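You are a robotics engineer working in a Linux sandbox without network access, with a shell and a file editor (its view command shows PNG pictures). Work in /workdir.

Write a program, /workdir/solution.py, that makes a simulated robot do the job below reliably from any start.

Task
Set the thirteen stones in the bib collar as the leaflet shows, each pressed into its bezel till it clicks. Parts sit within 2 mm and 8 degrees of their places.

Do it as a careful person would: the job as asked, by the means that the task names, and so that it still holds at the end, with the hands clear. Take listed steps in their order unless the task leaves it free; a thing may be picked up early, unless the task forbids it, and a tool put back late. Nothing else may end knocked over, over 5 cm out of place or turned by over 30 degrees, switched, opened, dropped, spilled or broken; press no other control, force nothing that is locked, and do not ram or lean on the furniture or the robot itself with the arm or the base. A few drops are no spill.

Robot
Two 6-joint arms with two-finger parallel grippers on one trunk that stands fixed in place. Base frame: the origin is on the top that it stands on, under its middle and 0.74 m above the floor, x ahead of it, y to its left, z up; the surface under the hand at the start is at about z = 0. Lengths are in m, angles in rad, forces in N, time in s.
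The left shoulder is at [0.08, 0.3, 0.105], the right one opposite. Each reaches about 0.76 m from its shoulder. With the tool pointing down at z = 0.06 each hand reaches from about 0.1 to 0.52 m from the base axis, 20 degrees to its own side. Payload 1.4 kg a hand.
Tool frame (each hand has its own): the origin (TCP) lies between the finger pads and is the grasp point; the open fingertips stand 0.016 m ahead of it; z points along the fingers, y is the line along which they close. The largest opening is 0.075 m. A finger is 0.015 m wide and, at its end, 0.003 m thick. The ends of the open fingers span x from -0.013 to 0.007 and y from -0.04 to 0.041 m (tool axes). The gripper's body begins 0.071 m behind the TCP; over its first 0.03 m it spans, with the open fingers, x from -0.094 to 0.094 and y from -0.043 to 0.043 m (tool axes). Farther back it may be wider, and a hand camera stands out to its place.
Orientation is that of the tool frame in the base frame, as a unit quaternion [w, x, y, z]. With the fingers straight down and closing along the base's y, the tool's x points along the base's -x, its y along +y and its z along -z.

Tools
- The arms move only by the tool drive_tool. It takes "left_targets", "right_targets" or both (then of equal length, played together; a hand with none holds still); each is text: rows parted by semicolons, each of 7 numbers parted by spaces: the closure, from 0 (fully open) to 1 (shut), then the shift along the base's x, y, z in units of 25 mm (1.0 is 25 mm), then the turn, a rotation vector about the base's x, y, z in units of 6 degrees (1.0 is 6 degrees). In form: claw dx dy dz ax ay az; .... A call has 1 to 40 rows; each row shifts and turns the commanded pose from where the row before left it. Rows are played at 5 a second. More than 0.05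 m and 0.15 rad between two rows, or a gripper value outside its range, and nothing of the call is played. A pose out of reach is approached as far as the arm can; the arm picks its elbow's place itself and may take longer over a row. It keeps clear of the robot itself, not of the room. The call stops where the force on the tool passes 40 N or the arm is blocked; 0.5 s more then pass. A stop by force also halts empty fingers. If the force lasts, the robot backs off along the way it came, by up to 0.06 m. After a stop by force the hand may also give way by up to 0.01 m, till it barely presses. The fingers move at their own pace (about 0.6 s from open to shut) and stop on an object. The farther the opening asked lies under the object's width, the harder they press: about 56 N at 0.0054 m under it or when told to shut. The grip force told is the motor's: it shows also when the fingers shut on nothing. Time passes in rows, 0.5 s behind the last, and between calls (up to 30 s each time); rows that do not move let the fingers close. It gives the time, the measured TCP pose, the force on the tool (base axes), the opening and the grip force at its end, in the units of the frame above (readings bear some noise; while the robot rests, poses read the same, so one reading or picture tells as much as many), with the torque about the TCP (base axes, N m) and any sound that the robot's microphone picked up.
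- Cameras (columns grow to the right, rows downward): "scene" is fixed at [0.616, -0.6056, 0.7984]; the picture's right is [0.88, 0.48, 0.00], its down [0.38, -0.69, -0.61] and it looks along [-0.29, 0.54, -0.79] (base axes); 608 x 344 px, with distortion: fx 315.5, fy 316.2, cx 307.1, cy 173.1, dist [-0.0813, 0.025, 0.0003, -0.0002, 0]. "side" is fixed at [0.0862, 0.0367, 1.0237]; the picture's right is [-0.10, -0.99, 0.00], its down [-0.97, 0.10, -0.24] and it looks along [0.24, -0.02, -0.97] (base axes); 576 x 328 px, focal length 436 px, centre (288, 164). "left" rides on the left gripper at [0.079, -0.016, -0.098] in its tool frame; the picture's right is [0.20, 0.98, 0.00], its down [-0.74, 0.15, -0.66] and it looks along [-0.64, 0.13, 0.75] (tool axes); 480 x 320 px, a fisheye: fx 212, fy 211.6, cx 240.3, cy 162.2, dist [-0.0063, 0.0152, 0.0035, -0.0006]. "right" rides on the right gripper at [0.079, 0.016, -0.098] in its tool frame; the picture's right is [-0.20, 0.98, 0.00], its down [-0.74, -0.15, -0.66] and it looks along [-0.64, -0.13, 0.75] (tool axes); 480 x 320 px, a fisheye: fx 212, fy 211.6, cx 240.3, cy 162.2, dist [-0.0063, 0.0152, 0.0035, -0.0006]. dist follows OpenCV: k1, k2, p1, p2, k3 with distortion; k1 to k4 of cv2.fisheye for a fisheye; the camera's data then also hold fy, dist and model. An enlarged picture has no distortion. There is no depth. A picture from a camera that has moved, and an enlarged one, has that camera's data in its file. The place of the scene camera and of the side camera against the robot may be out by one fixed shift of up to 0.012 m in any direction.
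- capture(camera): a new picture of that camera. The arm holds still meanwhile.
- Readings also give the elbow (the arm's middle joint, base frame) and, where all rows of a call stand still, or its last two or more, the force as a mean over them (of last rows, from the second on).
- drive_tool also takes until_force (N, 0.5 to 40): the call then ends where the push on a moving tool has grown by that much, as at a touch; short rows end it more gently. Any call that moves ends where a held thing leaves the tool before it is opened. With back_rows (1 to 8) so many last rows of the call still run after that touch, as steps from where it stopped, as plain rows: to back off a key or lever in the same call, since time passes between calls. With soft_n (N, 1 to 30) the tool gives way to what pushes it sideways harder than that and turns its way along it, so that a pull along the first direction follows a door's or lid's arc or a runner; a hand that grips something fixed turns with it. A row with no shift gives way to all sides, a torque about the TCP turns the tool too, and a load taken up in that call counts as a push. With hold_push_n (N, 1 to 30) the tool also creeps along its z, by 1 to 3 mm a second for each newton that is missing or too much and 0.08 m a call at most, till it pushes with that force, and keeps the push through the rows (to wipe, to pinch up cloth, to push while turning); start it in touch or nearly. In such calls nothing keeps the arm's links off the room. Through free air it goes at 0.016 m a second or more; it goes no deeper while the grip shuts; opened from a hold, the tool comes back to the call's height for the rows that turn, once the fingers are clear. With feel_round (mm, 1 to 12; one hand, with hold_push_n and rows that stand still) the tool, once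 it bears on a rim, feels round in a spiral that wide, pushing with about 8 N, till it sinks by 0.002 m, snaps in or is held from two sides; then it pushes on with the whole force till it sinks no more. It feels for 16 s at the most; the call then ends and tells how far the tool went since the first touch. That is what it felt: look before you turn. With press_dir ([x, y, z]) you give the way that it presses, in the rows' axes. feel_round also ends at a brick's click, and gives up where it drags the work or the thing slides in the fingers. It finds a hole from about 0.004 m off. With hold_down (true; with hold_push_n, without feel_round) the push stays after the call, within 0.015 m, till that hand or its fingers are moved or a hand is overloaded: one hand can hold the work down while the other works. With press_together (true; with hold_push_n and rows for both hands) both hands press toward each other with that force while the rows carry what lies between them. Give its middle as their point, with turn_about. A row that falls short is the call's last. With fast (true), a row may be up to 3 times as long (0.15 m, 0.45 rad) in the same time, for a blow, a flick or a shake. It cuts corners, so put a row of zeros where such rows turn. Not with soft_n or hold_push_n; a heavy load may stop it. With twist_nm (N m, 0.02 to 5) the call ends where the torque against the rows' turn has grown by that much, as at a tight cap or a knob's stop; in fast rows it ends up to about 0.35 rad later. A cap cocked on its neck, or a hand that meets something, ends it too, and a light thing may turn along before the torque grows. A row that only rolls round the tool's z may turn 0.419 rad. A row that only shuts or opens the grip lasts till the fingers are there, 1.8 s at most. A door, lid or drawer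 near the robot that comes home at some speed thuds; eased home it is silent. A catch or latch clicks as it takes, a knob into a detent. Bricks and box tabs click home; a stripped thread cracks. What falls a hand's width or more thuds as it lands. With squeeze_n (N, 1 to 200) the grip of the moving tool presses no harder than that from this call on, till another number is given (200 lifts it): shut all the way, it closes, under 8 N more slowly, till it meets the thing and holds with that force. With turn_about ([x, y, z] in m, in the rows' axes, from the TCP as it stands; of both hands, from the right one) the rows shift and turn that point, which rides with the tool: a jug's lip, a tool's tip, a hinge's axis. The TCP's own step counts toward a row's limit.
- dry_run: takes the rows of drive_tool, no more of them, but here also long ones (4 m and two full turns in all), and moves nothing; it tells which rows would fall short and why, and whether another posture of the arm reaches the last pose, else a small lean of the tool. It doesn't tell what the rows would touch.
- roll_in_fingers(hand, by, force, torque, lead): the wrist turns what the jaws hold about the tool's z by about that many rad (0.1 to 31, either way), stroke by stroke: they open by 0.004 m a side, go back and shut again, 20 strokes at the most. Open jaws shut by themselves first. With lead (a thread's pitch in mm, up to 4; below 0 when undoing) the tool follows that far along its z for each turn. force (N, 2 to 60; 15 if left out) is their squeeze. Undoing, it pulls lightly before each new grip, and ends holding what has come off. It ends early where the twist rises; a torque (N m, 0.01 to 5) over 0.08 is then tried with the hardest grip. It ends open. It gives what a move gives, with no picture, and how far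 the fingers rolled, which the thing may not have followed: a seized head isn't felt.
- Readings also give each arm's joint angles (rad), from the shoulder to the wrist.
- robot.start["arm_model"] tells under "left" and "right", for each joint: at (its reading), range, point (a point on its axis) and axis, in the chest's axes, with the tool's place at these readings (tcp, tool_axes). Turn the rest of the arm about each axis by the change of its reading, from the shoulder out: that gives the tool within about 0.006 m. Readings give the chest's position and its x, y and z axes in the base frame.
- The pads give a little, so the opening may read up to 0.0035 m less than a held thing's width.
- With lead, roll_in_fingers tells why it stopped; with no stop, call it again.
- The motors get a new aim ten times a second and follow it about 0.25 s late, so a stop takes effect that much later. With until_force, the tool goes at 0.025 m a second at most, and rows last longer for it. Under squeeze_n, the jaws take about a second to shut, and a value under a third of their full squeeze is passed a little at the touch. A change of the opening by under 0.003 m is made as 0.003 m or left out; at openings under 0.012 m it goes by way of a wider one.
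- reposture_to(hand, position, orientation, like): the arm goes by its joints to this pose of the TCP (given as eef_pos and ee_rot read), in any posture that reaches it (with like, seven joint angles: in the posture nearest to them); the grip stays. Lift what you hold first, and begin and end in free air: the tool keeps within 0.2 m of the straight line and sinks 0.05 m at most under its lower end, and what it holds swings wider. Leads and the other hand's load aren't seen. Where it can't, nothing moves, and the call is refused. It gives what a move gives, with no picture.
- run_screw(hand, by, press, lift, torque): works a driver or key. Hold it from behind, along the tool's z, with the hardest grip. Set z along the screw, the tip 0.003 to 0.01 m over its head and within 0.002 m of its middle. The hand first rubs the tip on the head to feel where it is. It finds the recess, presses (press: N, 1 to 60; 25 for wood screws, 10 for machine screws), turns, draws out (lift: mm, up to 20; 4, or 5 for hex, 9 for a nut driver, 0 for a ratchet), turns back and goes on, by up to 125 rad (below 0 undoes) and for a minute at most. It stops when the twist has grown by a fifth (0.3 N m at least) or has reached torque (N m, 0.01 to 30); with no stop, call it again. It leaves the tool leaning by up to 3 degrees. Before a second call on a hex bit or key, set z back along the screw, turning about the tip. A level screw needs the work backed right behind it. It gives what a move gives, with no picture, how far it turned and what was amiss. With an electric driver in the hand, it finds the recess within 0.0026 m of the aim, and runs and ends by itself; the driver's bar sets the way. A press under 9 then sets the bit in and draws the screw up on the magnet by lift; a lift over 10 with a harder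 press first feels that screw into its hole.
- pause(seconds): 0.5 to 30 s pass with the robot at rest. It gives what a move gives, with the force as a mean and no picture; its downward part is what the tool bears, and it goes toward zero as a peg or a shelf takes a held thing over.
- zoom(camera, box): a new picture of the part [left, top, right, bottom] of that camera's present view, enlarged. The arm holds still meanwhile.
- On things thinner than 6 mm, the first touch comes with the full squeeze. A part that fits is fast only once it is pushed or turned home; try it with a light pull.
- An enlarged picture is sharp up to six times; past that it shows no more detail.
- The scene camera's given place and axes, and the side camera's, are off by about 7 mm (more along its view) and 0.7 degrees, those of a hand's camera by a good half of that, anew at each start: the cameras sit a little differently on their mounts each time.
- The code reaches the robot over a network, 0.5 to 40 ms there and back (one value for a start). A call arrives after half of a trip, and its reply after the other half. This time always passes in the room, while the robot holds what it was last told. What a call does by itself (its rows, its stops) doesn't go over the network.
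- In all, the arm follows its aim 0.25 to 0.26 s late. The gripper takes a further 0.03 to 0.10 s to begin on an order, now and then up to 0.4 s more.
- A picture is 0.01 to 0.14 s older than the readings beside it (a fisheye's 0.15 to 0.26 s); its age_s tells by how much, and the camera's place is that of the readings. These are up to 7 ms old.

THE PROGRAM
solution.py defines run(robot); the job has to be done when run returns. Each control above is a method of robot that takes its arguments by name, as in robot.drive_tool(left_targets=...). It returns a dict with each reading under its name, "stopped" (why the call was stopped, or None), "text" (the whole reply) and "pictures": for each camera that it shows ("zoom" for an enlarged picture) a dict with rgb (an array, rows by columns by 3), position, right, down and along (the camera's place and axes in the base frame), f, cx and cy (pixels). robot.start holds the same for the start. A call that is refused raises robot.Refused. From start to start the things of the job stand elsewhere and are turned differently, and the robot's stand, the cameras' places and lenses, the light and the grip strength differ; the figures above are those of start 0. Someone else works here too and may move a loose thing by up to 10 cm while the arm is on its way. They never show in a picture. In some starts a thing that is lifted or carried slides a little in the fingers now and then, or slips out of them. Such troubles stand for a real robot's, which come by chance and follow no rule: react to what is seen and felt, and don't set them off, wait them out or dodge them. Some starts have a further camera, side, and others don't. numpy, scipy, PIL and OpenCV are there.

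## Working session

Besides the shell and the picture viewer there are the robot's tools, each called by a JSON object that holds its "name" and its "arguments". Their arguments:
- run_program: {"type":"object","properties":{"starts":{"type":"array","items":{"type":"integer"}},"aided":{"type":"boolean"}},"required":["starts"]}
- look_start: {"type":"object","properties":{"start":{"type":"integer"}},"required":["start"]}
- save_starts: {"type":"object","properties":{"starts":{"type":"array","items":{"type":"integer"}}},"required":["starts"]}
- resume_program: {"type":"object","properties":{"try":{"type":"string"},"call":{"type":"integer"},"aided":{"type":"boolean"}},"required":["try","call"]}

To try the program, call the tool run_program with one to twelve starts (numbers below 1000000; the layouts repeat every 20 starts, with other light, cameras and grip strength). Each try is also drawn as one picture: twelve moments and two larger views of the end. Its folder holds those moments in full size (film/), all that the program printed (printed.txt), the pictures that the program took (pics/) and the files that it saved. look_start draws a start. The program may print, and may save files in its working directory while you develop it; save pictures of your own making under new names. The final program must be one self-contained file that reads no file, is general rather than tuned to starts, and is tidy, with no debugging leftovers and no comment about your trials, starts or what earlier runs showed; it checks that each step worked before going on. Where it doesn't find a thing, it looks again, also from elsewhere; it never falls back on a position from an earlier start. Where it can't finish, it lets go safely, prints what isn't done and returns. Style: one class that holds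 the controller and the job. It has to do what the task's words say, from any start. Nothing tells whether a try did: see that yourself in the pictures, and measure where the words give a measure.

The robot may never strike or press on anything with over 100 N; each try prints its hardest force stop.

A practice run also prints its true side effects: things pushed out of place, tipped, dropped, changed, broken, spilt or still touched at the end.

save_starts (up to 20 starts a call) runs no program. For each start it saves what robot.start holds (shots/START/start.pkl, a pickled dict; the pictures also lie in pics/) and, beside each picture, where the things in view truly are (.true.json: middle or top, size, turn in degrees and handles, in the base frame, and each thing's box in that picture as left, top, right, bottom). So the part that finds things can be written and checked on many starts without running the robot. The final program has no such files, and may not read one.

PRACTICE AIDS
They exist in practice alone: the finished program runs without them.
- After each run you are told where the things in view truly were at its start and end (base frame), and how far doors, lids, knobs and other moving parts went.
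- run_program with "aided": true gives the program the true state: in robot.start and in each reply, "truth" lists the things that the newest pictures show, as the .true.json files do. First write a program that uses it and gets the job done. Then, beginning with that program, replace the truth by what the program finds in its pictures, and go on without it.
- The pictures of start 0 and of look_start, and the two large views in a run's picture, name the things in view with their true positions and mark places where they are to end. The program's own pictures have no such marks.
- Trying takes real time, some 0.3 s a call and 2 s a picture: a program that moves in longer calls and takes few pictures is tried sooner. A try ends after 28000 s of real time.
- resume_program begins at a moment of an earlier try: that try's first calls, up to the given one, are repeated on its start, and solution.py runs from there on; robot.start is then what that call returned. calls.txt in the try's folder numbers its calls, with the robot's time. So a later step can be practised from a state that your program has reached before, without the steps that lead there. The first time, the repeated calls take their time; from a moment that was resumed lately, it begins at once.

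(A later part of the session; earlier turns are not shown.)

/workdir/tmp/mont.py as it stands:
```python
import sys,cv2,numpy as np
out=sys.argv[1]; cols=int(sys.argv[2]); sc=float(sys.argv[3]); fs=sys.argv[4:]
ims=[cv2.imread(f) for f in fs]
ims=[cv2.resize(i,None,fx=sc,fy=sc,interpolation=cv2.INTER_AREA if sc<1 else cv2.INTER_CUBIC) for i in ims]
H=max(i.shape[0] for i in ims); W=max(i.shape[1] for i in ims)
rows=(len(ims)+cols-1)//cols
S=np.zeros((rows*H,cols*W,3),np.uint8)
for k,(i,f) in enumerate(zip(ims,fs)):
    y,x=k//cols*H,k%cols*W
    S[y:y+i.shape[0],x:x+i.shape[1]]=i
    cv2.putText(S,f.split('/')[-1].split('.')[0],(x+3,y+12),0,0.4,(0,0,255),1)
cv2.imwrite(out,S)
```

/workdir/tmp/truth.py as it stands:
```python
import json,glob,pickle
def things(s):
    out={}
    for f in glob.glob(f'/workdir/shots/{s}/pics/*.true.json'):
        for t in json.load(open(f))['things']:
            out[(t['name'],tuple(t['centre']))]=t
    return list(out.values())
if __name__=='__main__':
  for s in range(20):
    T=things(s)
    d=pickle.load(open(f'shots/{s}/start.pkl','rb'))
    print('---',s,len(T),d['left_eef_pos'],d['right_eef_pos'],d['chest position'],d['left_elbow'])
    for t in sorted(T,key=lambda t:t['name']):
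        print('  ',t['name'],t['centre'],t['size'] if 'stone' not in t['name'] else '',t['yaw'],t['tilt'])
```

View /workdir/tmp/m.png

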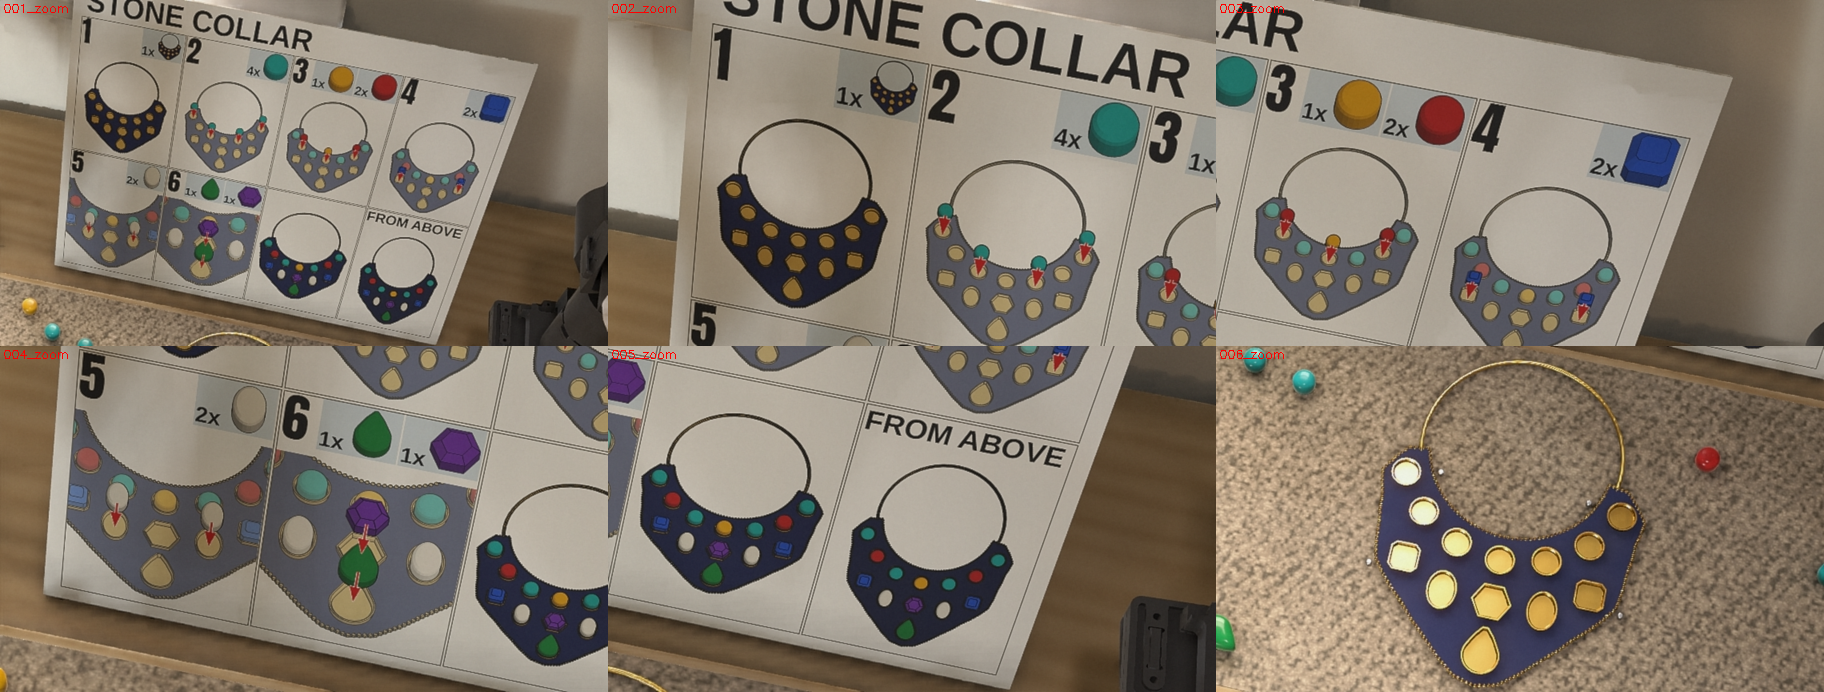

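View /workdir/tmp/m2.png

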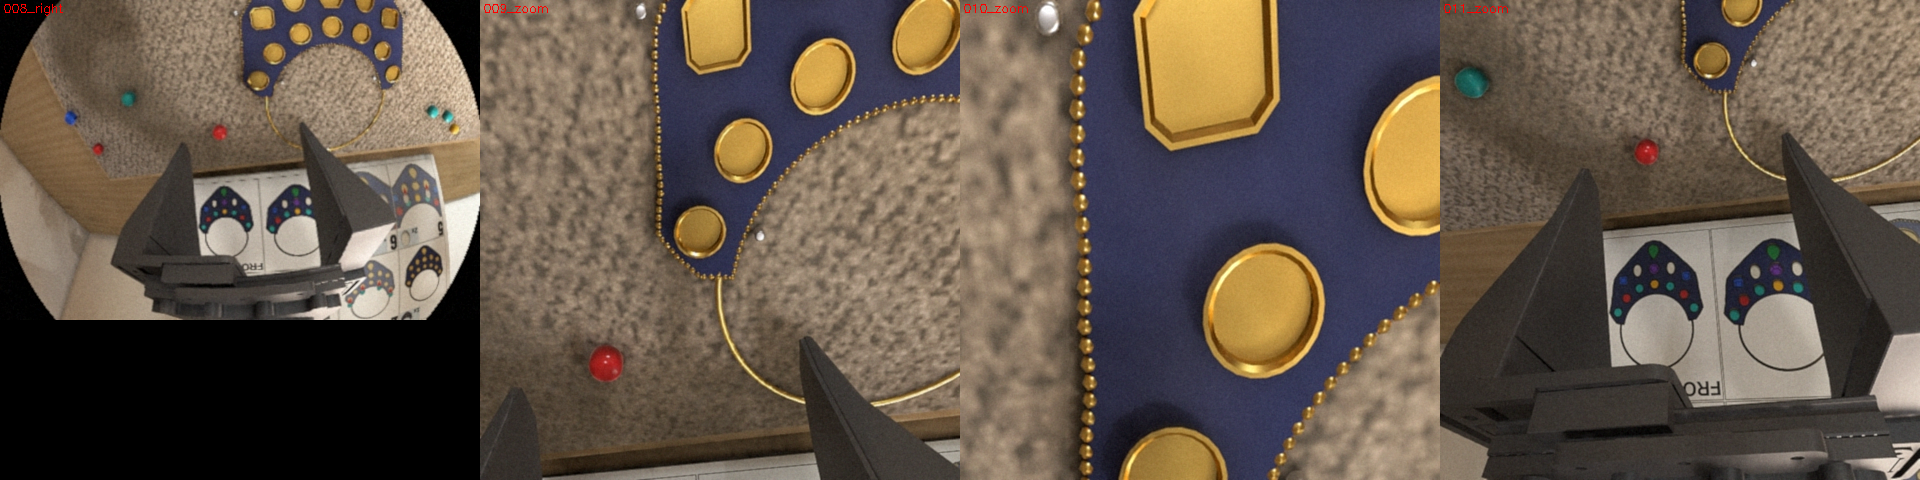

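```bash
cd /workdir; mkdir -p dev
cat > dev/base.py <<'E'
import numpy as np, cv2, pickle, time
from scipy.spatial.transform import Rotation as Rot
np.set_printoptions(precision=4,suppress=True,linewidth=200)
DOWN=np.diag([-1.,1.,-1.])
def rv(v): return cv2.Rodrigues(np.asarray(v,float))[0]
def lg(R): return Rot.from_matrix(R).as_rotvec()
def rz(a): return rv([0,0,a])
def quat(q): return Rot.from_quat([q[1],q[2],q[3],q[0]]).as_matrix()
class Kin:
    def __init__(s,start,h):
        m=start['arm_model'][h]; idx=[i for i,a in enumerate(m['axis']) if np.linalg.norm(a)>.5]
        s.idx=idx
        c=np.array(start['chest position']); A=np.array(start['chest axes']).T
        s.at=np.array(m['at'])[idx]; s.lim=np.array(m['range'])[idx]
        s.pt=np.array(m['point'])[idx]@A.T+c; ax=np.array(m['axis'])[idx]@A.T; s.ax=ax/np.linalg.norm(ax,axis=1)[:,None]
        s.p0=A@np.array(m['tcp'])+c; s.R0=Rot.from_matrix(A@np.array(m['tool_axes']).T).as_matrix()
    def fk(s,q,jac=False):
        R=np.eye(3); t=np.zeros(3); P=[];W=[]
        for i in range(6):
            P.append(R@s.pt[i]+t); W.append(R@s.ax[i])
            Ri=rv(s.ax[i]*(q[i]-s.at[i])); t=R@(s.pt[i]-Ri@s.pt[i])+t; R=R@Ri
        p=R@s.p0+t; R=R@s.R0
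        if not jac: return p,R
        P=np.array(P);W=np.array(W)
        return p,R,np.vstack([np.cross(W,p-P).T,W.T]),P
    def ik(s,p,R,q=None,margin=0.0):
        q=s.at.copy() if q is None else np.array(q,float)
        for it in range(40):
            p1,R1,J,_=s.fk(q,True)
            e=np.r_[p-p1,cv2.Rodrigues(R@R1.T)[0].ravel()]
            if np.abs(e).max()<1e-5: return q,True
            d=np.linalg.solve(J.T@J+1e-5*np.eye(6),J.T@e); d*=min(1,0.4/np.abs(d).max())
            q=np.clip(q+d,s.lim[:,0]+margin,s.lim[:,1]-margin)
        return q,False
E
cat > tmp/reach.py <<'E'
exec(open('/workdir/dev/base.py').read())
st=pickle.load(open('/workdir/shots/0/start.pkl','rb'))
K=Kin(st,'right')
print(K.fk(K.at), K.ik(np.array([.4,-.3,.02]),DOWN))
for z in [0.02,0.035,0.06,0.1,0.15]:
  for tilt in [0,15,30,45]:
    out=[]
    for yaw in [0,45,90,110]:
        R=rv([0,-np.radians(tilt),0])@rz(np.radians(yaw))@DOWN
        ok=[];q=None
        rs=np.arange(0.3,0.9,0.01)
        for r in rs:
            q,o=K.ik(np.array([.06+r,-.3,z]),R,q,0.01)
            if not o:break
        rmax=r-0.01;q=None
        for r in np.arange(0.3,0.0,-0.01):
            q,o=K.ik(np.array([.06+r,-.3,z]),R,q,0.01)
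            if not o:break
        out.append('%.2f-%.2f'%(r+.01,rmax))
    print(z,tilt,out)
E
python3 tmp/reach.py
```

```text
(array([ 0.3967, -0.2963,  0.1212]), array([[-0.9995,  0.0037, -0.0316],
       [ 0.0036,  1.    ,  0.0053],
       [ 0.0316,  0.0052, -0.9995]])) (array([0.0001, 0.4892, 1.6354, 1.0169, 1.5707, 0.    ]), True)
0.02 0 ['0.02-0.46', '0.02-0.47', '0.02-0.50', '0.02-0.52']
0.02 15 ['0.02-0.53', '0.02-0.54', '0.02-0.57', '0.02-0.59']
0.02 30 ['0.06-0.59', '0.05-0.60', '0.02-0.63', '0.02-0.65']
0.02 45 ['0.13-0.66', '0.09-0.67', '0.02-0.69', '0.24-0.71']
0.035 0 ['0.02-0.45', '0.02-0.47', '0.02-0.50', '0.02-0.51']
0.035 15 ['0.02-0.52', '0.02-0.53', '0.02-0.57', '0.02-0.58']
0.035 30 ['0.05-0.59', '0.06-0.60', '0.02-0.63', '0.02-0.65']
0.035 45 ['0.12-0.65', '0.10-0.66', '0.02-0.69', '0.02-0.70']
0.06 0 ['0.02-0.44', '0.02-0.45', '0.02-0.48', '0.04-0.50']
0.06 15 ['0.02-0.51', '0.03-0.52', '0.05-0.56', '0.06-0.57']
0.06 30 ['0.03-0.58', '0.07-0.59', '0.08-0.62', '0.09-0.64']
0.06 45 ['0.11-0.65', '0.10-0.66', '0.11-0.68', '0.11-0.70']
0.1 0 ['0.04-0.41', '0.05-0.42', '0.07-0.45', '0.09-0.46']
0.1 15 ['0.04-0.49', '0.05-0.51', '0.07-0.54', '0.09-0.56']
0.1 30 ['0.04-0.56', '0.07-0.58', '0.10-0.61', '0.11-0.62']
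0.1 45 ['0.07-0.63', '0.11-0.64', '0.12-0.67', '0.13-0.69']
0.15 0 ['0.11-0.34', '0.12-0.35', '0.15-0.38', '0.16-0.39']
0.15 15 ['0.08-0.46', '0.08-0.47', '0.11-0.51', '0.12-0.52']
0.15 30 ['0.06-0.53', '0.09-0.55', '0.11-0.58', '0.12-0.60']
0.15 45 ['0.04-0.61', '0.11-0.62', '0.13-0.65', '0.14-0.67']
```

```bash
cd /workdir; cat > dev/e1.py <<'E'
def rows(dp,dr,claw,n):
    return ';'.join(['%.4f %.4f %.4f %.4f %.4f %.4f %.4f'%(claw,*(np.array(dp)/n/0.025),*(np.array(dr)/n/np.radians(6)))]*n)
def run(robot):
    K=Kin(robot.start,'right')
    cum=np.zeros(3); log=[]
    p0=np.array(robot.start['right_eef_pos'])
    def step(dp,n=1,dr=(0,0,0),pr=True):
        nonlocal cum
        t=time.time()
        r=robot.drive_tool(right_targets=rows(dp,dr,0,n))
        cum+=dp
        q=np.array(r['right_joint angles'])
        log.append((cum.copy(),r['right_eef_pos'],r['right_ee_rot'],q,r['right_force']))
        if pr: print('%.1f'%r['clock'],np.round(cum*1000,1),np.round((np.array(r['right_eef_pos'])-p0-cum)*1000,1),np.round(np.degrees(lg(quat(r['right_ee_rot'])@DOWN.T)),1),q[K.idx],r['right_force'],'%.2f'%(time.time()-t))
        return r
    for i in range(2): step([0,0,0])
    step([-0.03,0.1,-0.06],6)
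    for i in range(2): step([0,0,0])
    for ax in range(3):
        for sg in (1,-1):
            for i in range(8):
                d=np.zeros(3); d[ax]=sg*0.002
                step(d)
            print()
    pickle.dump(log,open('log.pkl','wb'))
E
cat dev/base.py dev/e1.py > solution.py
```

```text
(no output)
```

{"name": "run_program", "arguments": {"starts": [0]}}

```text
start 0: the program ran to its end; ended at 40 s after 53 calls; force stops 0; side effects: none; picture: runs/004_start0/film.png
truly, at the start (base frame, m): teal round stone middle [0.339, 0.033, 0.018], turned 84.0 degrees; teal round stone middle [0.47, 0.092, 0.018], turned -165.0 degrees; teal round stone middle [0.403, -0.281, 0.018], turned -62.0 degrees; teal round stone middle [0.306, 0.18, 0.018], turned 71.0 degrees; red round stone middle [0.46, -0.436, 0.018], turned 40.0 degrees; red round stone middle [0.486, -0.327, 0.018], turned 35.0 degrees; yellow round stone middle [0.4, 0.078, 0.018], turned -85.0 degrees; purple hexagon stone middle [0.309, -0.419, 0.018], turned -68.0 degrees; green drop stone middle [0.2, -0.154, 0.006], turned -64.0 degrees; white oval stone middle [0.405, 0.184, 0.018], turned 110.0 degrees; white oval stone middle [0.199, 0.064, 0.006], turned 153.0 degrees; blue square stone middle [0.392, -0.434, 0.018], turned -70.0 degrees; blue square stone middle [0.197, -0.214, 0.006], turned 62.0 degrees; beige project board middle [0.365, -0.12, 0.009], turned -90.0 degrees; bib collar middle [0.378, -0.12, 0.015], turned -90.0 degrees; leaflet middle [0.633, -0.123, 0.133], turned -90.0 degrees
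truly, at the end (base frame, m): teal round stone middle [0.339, 0.033, 0.018], turned 84.0 degrees; teal round stone middle [0.47, 0.092, 0.018], turned -165.0 degrees; teal round stone middle [0.403, -0.281, 0.018], turned -62.0 degrees; teal round stone middle [0.306, 0.18, 0.018], turned 71.0 degrees; red round stone middle [0.46, -0.436, 0.018], turned 40.0 degrees; red round stone middle [0.486, -0.327, 0.018], turned 35.0 degrees; yellow round stone middle [0.4, 0.078, 0.018], turned -85.0 degrees; purple hexagon stone middle [0.309, -0.419, 0.018], turned -68.0 degrees; green drop stone middle [0.2, -0.154, 0.006], turned -64.0 degrees; white oval stone middle [0.405, 0.184, 0.018], turned 110.0 degrees; white oval stone middle [0.199, 0.064, 0.006], turned 153.0 degrees; blue square stone middle [0.392, -0.434, 0.018], turned -70.0 degrees; blue square stone middle [0.197, -0.214, 0.006], turned 62.0 degrees; bib collar middle [0.378, -0.12, 0.015], turned -90.0 degrees; beige project board middle [0.365, -0.12, 0.009], turned -90.0 degrees; leaflet middle [0.633, -0.123, 0.133], turned -90.0 degrees
 1.8 -0.3] [0.312 0.421 1.576 1.176 1.559 0.318] [0.3, 0.7, -0.5] 1.49
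25.4 [-30. 108. -60.] [-0.3  1.7 -0.6] [ 0.1  1.8 -0.3] [0.307 0.421 1.576 1.176 1.559 0.312] [1.5, 1.1, 0.7] 1.45
26.2 [-30. 106. -60.] [-0.1  1.2 -0.9] [ 0.1  1.9 -0.5] [0.3   0.421 1.578 1.176 1.559 0.307] [2.0, 1.1, 1.7] 0.86
26.9 [-30. 104. -60.] [-0.2  0.6 -1.5] [ 0.   2.2 -0.3] [0.293 0.421 1.581 1.176 1.559 0.298] [3.5, 1.0, -0.2] 2.23
27.7 [-30. 102. -60.] [-0.4  1.3 -2. ] [ 0.   2.3 -0.3] [0.29  0.421 1.583 1.176 1.559 0.295] [4.9, 2.8, 1.0] 1.52
28.4 [-30. 100. -60.] [-1.   1.8 -2.8] [ 0.   2.4 -0.3] [0.286 0.419 1.588 1.175 1.559 0.291] [4.2, 1.6, 0.8] 0.88

29.1 [-30. 100. -58.] [-1.3  0.6 -4.4] [-0.1  2.5 -0.5] [0.283 0.419 1.588 1.176 1.559 0.29 ] [1.6, 0.8, -1.3] 0.96
29.9 [-30. 100. -56.] [-1.9  0.3 -5.7] [-0.1  2.6 -0.5] [0.284 0.417 1.588 1.18  1.559 0.29 ] [2.8, 1.0, -1.0] 0.89
30.6 [-30. 100. -54.] [-2.1  0.4 -5.3] [-0.1  2.6 -0.3] [0.284 0.415 1.581 1.19  1.559 0.29 ] [-1.0, -0.5, -1.6] 0.87
31.4 [-30. 100. -52.] [-1.6  0.3 -5.4] [-0.1  2.5 -0.3] [0.283 0.414 1.576 1.196 1.559 0.29 ] [3.5, 2.3, -0.7] 0.84
32.1 [-30. 100. -50.] [-2.4  0.2 -6.5] [-0.1  2.6 -0.2] [0.284 0.414 1.573 1.203 1.559 0.29 ] [-2.6, -0.1, -3.1] 2.28
32.8 [-30. 100. -48.] [-1.9  0.2 -6.4] [-0.1  2.7 -0.3] [0.283 0.414 1.564 1.21  1.559 0.29 ] [0.6, 0.2, -2.0] 1.59
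33.6 [-30. 100. -46.] [-2.1  0.3 -6.2] [-0.1  2.7 -0.3] [0.283 0.412 1.557 1.218 1.559 0.29 ] [-2.0, -0.9, -2.5] 1.58
34.3 [-30. 100. -44.] [-1.5  0.4 -6. ] [-0.1  2.6 -0.3] [0.283 0.41  1.55  1.225 1.559 0.288] [3.3, 1.8, -0.7] 1.55

35.1 [-30. 100. -46.] [-1.   0.6 -3.6] [ 0.   2.4 -0.3] [0.283 0.408 1.552 1.222 1.559 0.288] [6.4, 2.8, 0.2] 0.90
35.8 [-30. 100. -48.] [-0.5  0.5 -2.1] [ 0.   2.3 -0.3] [0.283 0.41  1.552 1.218 1.559 0.288] [-0.1, 0.5, 0.4] 0.97
36.5 [-30. 100. -50.] [ 0.2  0.3 -1.9] [ 0.1  2.1 -0.3] [0.283 0.41  1.557 1.21  1.559 0.288] [2.4, 1.8, 1.0] 1.03
37.3 [-30. 100. -52.] [ 0.7  0.7 -0.7] [ 0.1  1.9 -0.3] [0.283 0.41  1.56  1.204 1.559 0.288] [2.3, 1.6, 1.4] 2.12
38.0 [-30. 100. -54.] [-0.2  0.5 -1.3] [ 0.1  2.1 -0.2] [0.283 0.408 1.571 1.196 1.559 0.288] [2.5, 0.3, 1.1] 1.27
38.8 [-30. 100. -56.] [-0.1  0.9 -0.2] [ 0.1  2.1 -0.3] [0.283 0.41  1.574 1.19  1.559 0.288] [-0.3, 0.2, 0.9] 1.28
39.5 [-30. 100. -58.] [0.9 0.7 1. ] [ 0.2  1.7 -0.3] [0.283 0.41  1.578 1.183 1.559 0.288] [1.1, 0.1, 1.7] 1.50
40.2 [-30. 100. -60.] [0.3 0.6 0.7] [ 0.2  1.7 -0.3] [0.283 0.41  1.587 1.175 1.559 0.288] [1.3, 0.5, 0.7] 1.46
```

```bash
cd /workdir; cat $(ls -d runs/* | tail -1)/printed.txt
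```

```text
0.8 [0. 0. 0.] [0.  0.2 0. ] [ 0.3  1.8 -0.2] [0.007 0.457 1.281 1.435 1.566 0.01 ] [-0.3, -0.6, -0.1] 1.57
1.5 [0. 0. 0.] [0.  0.2 0. ] [ 0.3  1.8 -0.2] [0.007 0.457 1.281 1.435 1.566 0.01 ] [0.9, 0.4, 0.3] 1.20
3.2 [-30. 100. -60.] [-0.2 -1.8 -1. ] [0.1 2.1 0. ] [0.278 0.412 1.592 1.173 1.56  0.278] [4.1, 1.0, 0.3] 2.81
4.0 [-30. 100. -60.] [-0.3 -1.8 -0.9] [0.1 2.1 0. ] [0.278 0.412 1.592 1.175 1.559 0.278] [3.4, 0.4, 0.1] 1.38
4.7 [-30. 100. -60.] [-0.3 -1.8 -0.9] [0.1 2.1 0. ] [0.278 0.412 1.592 1.175 1.559 0.278] [4.0, 0.3, 0.4] 1.13
5.5 [-28. 100. -60.] [-2.4 -1.7 -1. ] [0.1 2.2 0. ] [0.278 0.412 1.592 1.175 1.559 0.278] [0.0, -0.5, -0.4] 1.60
6.2 [-26. 100. -60.] [-2.5 -1.7  0.2] [ 0.1  1.9 -0.1] [0.276 0.414 1.585 1.175 1.559 0.278] [-3.6, -0.8, -2.3] 2.35
6.9 [-24. 100. -60.] [-1.9 -0.8  1.7] [ 0.3  1.4 -0.1] [0.276 0.415 1.573 1.176 1.559 0.278] [-3.3, -0.7, -1.6] 1.11
7.7 [-22. 100. -60.] [-1.9 -0.2  0.5] [ 0.2  1.5 -0.1] [0.276 0.426 1.564 1.178 1.559 0.278] [-3.8, -1.5, 0.0] 1.19
8.4 [-20. 100. -60.] [-1.1 -0.1  1.5] [ 0.3  1.5 -0.1] [0.276 0.435 1.546 1.185 1.559 0.278] [-5.7, -0.8, -0.7] 1.30
9.2 [-18. 100. -60.] [-1.6  0.   1.7] [ 0.3  1.5 -0.2] [0.274 0.44  1.538 1.187 1.56  0.278] [-3.6, -0.8, -0.6] 1.24
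9.9 [-16. 100. -60.] [-0.7  0.5  2. ] [ 0.3  1.4 -0.2] [0.274 0.452 1.52  1.194 1.56  0.278] [-4.6, -1.2, -0.9] 1.21
10.6 [-14. 100. -60.] [-2.1  0.7  1.1] [ 0.2  1.5 -0.2] [0.274 0.456 1.518 1.192 1.56  0.278] [-5.2, -1.3, -1.1] 1.19

11.4 [-16. 100. -60.] [-0.2  0.7  1.2] [ 0.2  1.5 -0.2] [0.274 0.456 1.518 1.192 1.56  0.278] [-1.9, -0.4, -1.2] 2.03
12.1 [-18. 100. -60.] [1.6 0.8 1.1] [ 0.2  1.5 -0.2] [0.274 0.454 1.52  1.192 1.559 0.278] [1.9, 0.7, 2.0] 1.36
12.9 [-20. 100. -60.] [ 0.6  0.8 -0.8] [ 0.1  1.9 -0.1] [0.276 0.454 1.531 1.19  1.559 0.278] [4.9, 1.1, 1.5] 1.13
13.6 [-22. 100. -60.] [ 0.1  0.5 -2.7] [0.  2.4 0. ] [0.278 0.452 1.541 1.189 1.559 0.278] [6.9, 1.8, 0.7] 0.95
14.3 [-24. 100. -60.] [ 0.6 -0.3 -2.3] [ 0.   2.4 -0.1] [0.276 0.445 1.55  1.187 1.559 0.278] [4.0, 0.8, 0.0] 1.30
15.1 [-26. 100. -60.] [-0.1 -0.7 -2. ] [ 0.   2.4 -0.1] [0.278 0.435 1.564 1.183 1.559 0.278] [4.1, 0.2, 0.1] 1.49
15.8 [-28. 100. -60.] [ 0.3 -0.8 -2.8] [ 0.   2.5 -0.1] [0.278 0.429 1.576 1.18  1.559 0.279] [4.4, 0.3, 0.5] 1.00
16.6 [-30. 100. -60.] [ 0.4 -1.2 -2.3] [ 0.   2.5 -0.1] [0.278 0.421 1.585 1.178 1.559 0.279] [3.0, 1.0, -0.7] 1.75

17.3 [-30. 102. -60.] [ 0.1 -1.7 -2.4] [ 0.   2.4 -0.1] [0.283 0.422 1.585 1.176 1.559 0.284] [3.1, 1.1, -0.2] 1.02
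18.0 [-30. 104. -60.] [-0.3 -2.3 -2.3] [ 0.   2.4 -0.1] [0.286 0.421 1.585 1.176 1.559 0.288] [1.4, -0.4, -0.1] 0.90
18.8 [-30. 106. -60.] [-1.  -2.1 -2.3] [ 0.   2.4 -0.1] [0.291 0.422 1.585 1.176 1.559 0.293] [-1.3, -0.5, -0.7] 1.27
19.5 [-30. 108. -60.] [-1.6 -2.2 -2.3] [ 0.   2.4 -0.1] [0.298 0.422 1.583 1.176 1.559 0.298] [-2.2, -2.7, -0.8] 1.16
20.3 [-30. 110. -60.] [-2.3 -2.1 -2.2] [ 0.   2.4 -0.1] [0.304 0.422 1.583 1.176 1.559 0.305] [-2.3, -2.1, -1.0] 0.84
21.0 [-30. 112. -60.] [-2.5 -2.1 -2. ] [ 0.   2.3 -0.1] [0.309 0.421 1.583 1.176 1.559 0.311] [-1.9, -1.4, -0.4] 0.88
21.7 [-30. 114. -60.] [-2.2 -2.1 -1.3] [ 0.   2.2 -0.1] [0.314 0.421 1.58  1.176 1.559 0.316] [-2.3, -0.6, -0.4] 1.59
22.5 [-30. 116. -60.] [-1.6 -2.1 -0.7] [ 0.1  1.9 -0.1] [0.319 0.422 1.576 1.176 1.559 0.321] [-3.1, -1.7, 0.4] 0.81

23.2 [-30. 114. -60.] [-1.5 -0.7 -0.6] [ 0.1  1.9 -0.2] [0.318 0.421 1.576 1.178 1.559 0.319] [-2.2, -0.7, -1.0] 1.49
24.0 [-30. 112. -60.] [-1.1  0.5 -0.6] [ 0.1  2.1 -0.3] [0.314 0.421 1.576 1.176 1.559 0.319] [-1.2, 0.2, -0.8] 0.89
24.7 [-30. 110. -60.] [-0.8  1.7 -0.7] [ 0.1  1.8 -0.3] [0.312 0.421 1.576 1.176 1.559 0.318] [0.3, 0.7, -0.5] 1.49
25.4 [-30. 108. -60.] [-0.3  1.7 -0.6] [ 0.1  1.8 -0.3] [0.307 0.421 1.576 1.176 1.559 0.312] [1.5, 1.1, 0.7] 1.45
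26.2 [-30. 106. -60.] [-0.1  1.2 -0.9] [ 0.1  1.9 -0.5] [0.3   0.421 1.578 1.176 1.559 0.307] [2.0, 1.1, 1.7] 0.86
26.9 [-30. 104. -60.] [-0.2  0.6 -1.5] [ 0.   2.2 -0.3] [0.293 0.421 1.581 1.176 1.559 0.298] [3.5, 1.0, -0.2] 2.23
27.7 [-30. 102. -60.] [-0.4  1.3 -2. ] [ 0.   2.3 -0.3] [0.29  0.421 1.583 1.176 1.559 0.295] [4.9, 2.8, 1.0] 1.52
28.4 [-30. 100. -60.] [-1.   1.8 -2.8] [ 0.   2.4 -0.3] [0.286 0.419 1.588 1.175 1.559 0.291] [4.2, 1.6, 0.8] 0.88

29.1 [-30. 100. -58.] [-1.3  0.6 -4.4] [-0.1  2.5 -0.5] [0.283 0.419 1.588 1.176 1.559 0.29 ] [1.6, 0.8, -1.3] 0.96
29.9 [-30. 100. -56.] [-1.9  0.3 -5.7] [-0.1  2.6 -0.5] [0.284 0.417 1.588 1.18  1.559 0.29 ] [2.8, 1.0, -1.0] 0.89
30.6 [-30. 100. -54.] [-2.1  0.4 -5.3] [-0.1  2.6 -0.3] [0.284 0.415 1.581 1.19  1.559 0.29 ] [-1.0, -0.5, -1.6] 0.87
31.4 [-30. 100. -52.] [-1.6  0.3 -5.4] [-0.1  2.5 -0.3] [0.283 0.414 1.576 1.196 1.559 0.29 ] [3.5, 2.3, -0.7] 0.84
32.1 [-30. 100. -50.] [-2.4  0.2 -6.5] [-0.1  2.6 -0.2] [0.284 0.414 1.573 1.203 1.559 0.29 ] [-2.6, -0.1, -3.1] 2.28
32.8 [-30. 100. -48.] [-1.9  0.2 -6.4] [-0.1  2.7 -0.3] [0.283 0.414 1.564 1.21  1.559 0.29 ] [0.6, 0.2, -2.0] 1.59
33.6 [-30. 100. -46.] [-2.1  0.3 -6.2] [-0.1  2.7 -0.3] [0.283 0.412 1.557 1.218 1.559 0.29 ] [-2.0, -0.9, -2.5] 1.58
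34.3 [-30. 100. -44.] [-1.5  0.4 -6. ] [-0.1  2.6 -0.3] [0.283 0.41  1.55  1.225 1.559 0.288] [3.3, 1.8, -0.7] 1.55

35.1 [-30. 100. -46.] [-1.   0.6 -3.6] [ 0.   2.4 -0.3] [0.283 0.408 1.552 1.222 1.559 0.288] [6.4, 2.8, 0.2] 0.90
35.8 [-30. 100. -48.] [-0.5  0.5 -2.1] [ 0.   2.3 -0.3] [0.283 0.41  1.552 1.218 1.559 0.288] [-0.1, 0.5, 0.4] 0.97
36.5 [-30. 100. -50.] [ 0.2  0.3 -1.9] [ 0.1  2.1 -0.3] [0.283 0.41  1.557 1.21  1.559 0.288] [2.4, 1.8, 1.0] 1.03
37.3 [-30. 100. -52.] [ 0.7  0.7 -0.7] [ 0.1  1.9 -0.3] [0.283 0.41  1.56  1.204 1.559 0.288] [2.3, 1.6, 1.4] 2.12
38.0 [-30. 100. -54.] [-0.2  0.5 -1.3] [ 0.1  2.1 -0.2] [0.283 0.408 1.571 1.196 1.559 0.288] [2.5, 0.3, 1.1] 1.27
38.8 [-30. 100. -56.] [-0.1  0.9 -0.2] [ 0.1  2.1 -0.3] [0.283 0.41  1.574 1.19  1.559 0.288] [-0.3, 0.2, 0.9] 1.28
39.5 [-30. 100. -58.] [0.9 0.7 1. ] [ 0.2  1.7 -0.3] [0.283 0.41  1.578 1.183 1.559 0.288] [1.1, 0.1, 1.7] 1.50
40.2 [-30. 100. -60.] [0.3 0.6 0.7] [ 0.2  1.7 -0.3] [0.283 0.41  1.587 1.175 1.559 0.288] [1.3, 0.5, 0.7] 1.46
```

```bash
cd /workdir; python3 -c "import torch" ; python3 -c "import sklearn"; python3 -c "import mujoco"; python3 -c "import matplotlib"; which gcc g++; cat >> dev/base.py <<'E'
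class Cam:
    def __init__(s,p):
        s.rgb=p['rgb']; s.pos=np.array(p['position'],float)
        s.R=Rot.from_matrix(np.array([p['right'],p['down'],p['along']]).T).as_matrix()
        s.K=np.array([[p['f'],0,p['cx']],[0,p.get('fy',p['f']),p['cy']],[0,0,1.]])
        s.model=p.get('model'); s.dist=np.array(p.get('dist',np.zeros(5)),float)
    def local(s,X): return (np.asarray(X,float)-s.pos)@s.R
    def pix(s,Y):
        Y=np.asarray(Y,float); sh=Y.shape[:-1]; Y=Y.reshape(-1,3)
        if s.model=='fisheye':
            r=np.hypot(Y[:,0],Y[:,1])+1e-12; t=np.arctan2(r,Y[:,2]); k=s.dist
            u=Y[:,:2]*(t*(1+k[0]*t**2+k[1]*t**4+k[2]*t**6+k[3]*t**8)/r)[:,None]
        else:
            u=Y[:,:2]/np.maximum(Y[:,2:],1e-6); r2=(u**2).sum(1)[:,None]
            u=u*(1+s.dist[0]*r2+s.dist[1]*r2**2)
        return (u*np.diag(s.K)[:2]+s.K[:2,2]).reshape(*sh,2)
    def project(s,X): return s.pix(s.local(X))
class Bot:
    def __init__(s,robot):
        s.r=robot; s.last=robot.start; s.K={h:Kin(robot.start,h) for h in('left','right')}
        s.cmd={h:(s.pose(h)[0],DOWN.copy()) for h in s.K}; s.claw={h:0. for h in s.K}
        s.fish={h:Cam(robot.start['pictures'][h]) for h in s.K}
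        s.mount={h:((s.fish[h].pos-s.pose(h)[0])@s.pose(h)[1],s.pose(h)[1].T@s.fish[h].R) for h in s.K}
        s.log=[]
    def pose(s,h): return np.array(s.last[h+'_eef_pos']),quat(s.last[h+'_ee_rot'])
    def rows(s,h,way,step=0.045):
        out=[];p0,R0=s.cmd[h]
        for p,R,c in way:
            dp=np.array(p)-p0; dr=lg(R@R0.T); n=int(max(1,np.ceil(np.linalg.norm(dp)/step),np.ceil(np.linalg.norm(dr)/0.14)))
            out+=['%.4f %.4f %.4f %.4f %.4f %.4f %.4f'%(c,*(dp/n/0.025),*(dr/n/np.radians(6)))]*n
            p0,R0=np.array(p,float),R
        s.cmd[h]=(p0,R0); s.claw[h]=c
        return ';'.join(out)
    def go(s,h,p=None,R=None,c=None,via=(),step=0.045,**kw):
        p=s.cmd[h][0] if p is None else p; R=s.cmd[h][1] if R is None else R; c=s.claw[h] if c is None else c
        s.last=s.r.drive_tool(**{h+'_targets':s.rows(h,list(via)+[(p,R,c)],step)},**kw)
        return s.last
    def say(s,h,tag=''):
        r=s.last; p,R=s.pose(h)
        extra={k:v for k,v in r.items() if not k.startswith(('left_','right_','chest')) and k not in('text','clock','truth','pictures') and v is not None and 'joints allow' not in k}
        print(tag,'t%.1f'%r['clock'],np.round(p*1000,1),'err',np.round((p-s.cmd[h][0])*1000,1),np.round(np.degrees(lg(R@s.cmd[h][1].T)),1),'F',r[h+'_force'],'w',r[h+'_width'],r[h+'_grip_force'],extra)
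    def zoom(s,h,X,half,tag='',local=False):
        p,R=s.pose(h); mp,mR=s.mount[h]
        Y=((np.array(X)-mp)@mR) if local else (np.array(X)-(p+R@mp))@(R@mR)
        u=s.fish[h].pix(Y); w=half/np.linalg.norm(Y)*212
        r=s.r.zoom(camera=h,box=[int(max(0,u[0]-w)),int(max(0,u[1]-w)),int(min(480,u[0]+w)),int(min(320,u[1]+w))])
        s.keep(h,r['pictures']['zoom'],tag,r.get('truth')); return Cam(r['pictures']['zoom'])
    def cap(s,h,tag=''):
        r=s.r.capture(camera=h); s.keep(h,r['pictures'][h],tag,r.get('truth')); return Cam(r['pictures'][h])
    def keep(s,h,pic,tag,truth):
        s.log.append(dict(h=h,pic=pic,tag=tag,truth=truth,read={k:v for k,v in s.last.items() if k not in('pictures','truth','text')}))
    def save(s): pickle.dump(s.log,open('log.pkl','wb'))
def alltruth(robot):
    return robot.start['truth']
E
cat > dev/e2.py <<'E'
def run(robot):
    t0=time.time()
    b=Bot(robot); T=robot.start['truth']
    col=[t for t in T if t['name']=='bib collar'][0]; c=np.array(col['centre'])
    S=[t for t in T if 'stone' in t['name']]
    odd=[t for t in S if t['tilt']>0]
    h='right' if c[1]<0 else 'left'; sg=1 if h=='left' else -1
    for k,(d,yaw,tilt) in enumerate([((0,0,0.06),0,0),((-0.03,0,0.08),-sg*0.7,0),((-0.03,0.04,0.05),-sg*1.4,0),((-0.04,0,0.07),0,0.35)]):
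        R=rz(yaw)@rv([0,tilt,0])@DOWN
        b.go(h,c+d,R,0,via=[(b.cmd[h][0]*[1,1,0]+[0,0,.09],b.cmd[h][1],0)]); b.say(h)
        b.zoom(h,c+[-0.04,0,0],0.09,'collar')
    b.go(h,[.33,sg*.3,.11],DOWN)
    seen=set()
    for t in odd+[t for t in S if t['tilt']==0 and t['name'].split()[1]!='round'][:3]:
        X=np.array(t['centre']); h='right' if X[1]<0 else 'left'; sg=1 if h=='left' else -1
        az=np.arctan2(X[1]-sg*.3,X[0]-.06)
        if np.hypot(X[1]-sg*.3,X[0]-.06)>0.44: continue
        for yaw in (az*.5,az*.5+(1.0*sg if X[0]>.25 else -0.8*sg)):
            R=rz(yaw)@DOWN
            b.go(h,X*[1,1,0]+[0,0,.07]+R@[0.02,0,0],R,0); b.say(h,t['name'])
            b.zoom(h,X,0.035,t['name']+' %d'%t['tilt'])
        b.go(h,[.33,sg*.3,.11],DOWN)
    b.save(); print('real',time.time()-t0)
E
cat dev/base.py dev/e2.py > solution.py
```

```text
Traceback (most recent call last):
  File "<string>", line 1, in <module>
    import torch
ModuleNotFoundError: No module named 'torch'
Traceback (most recent call last):
  File "<string>", line 1, in <module>
    import sklearn
ModuleNotFoundError: No module named 'sklearn'
Traceback (most recent call last):
  File "<string>", line 1, in <module>
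    import matplotlib
ModuleNotFoundError: No module named 'matplotlib'
which: no gcc in (/usr/local/sbin:/usr/local/bin:/usr/sbin:/usr/bin:/sbin:/bin)
which: no g++ in (/usr/local/sbin:/usr/local/bin:/usr/sbin:/usr/bin:/sbin:/bin)
```

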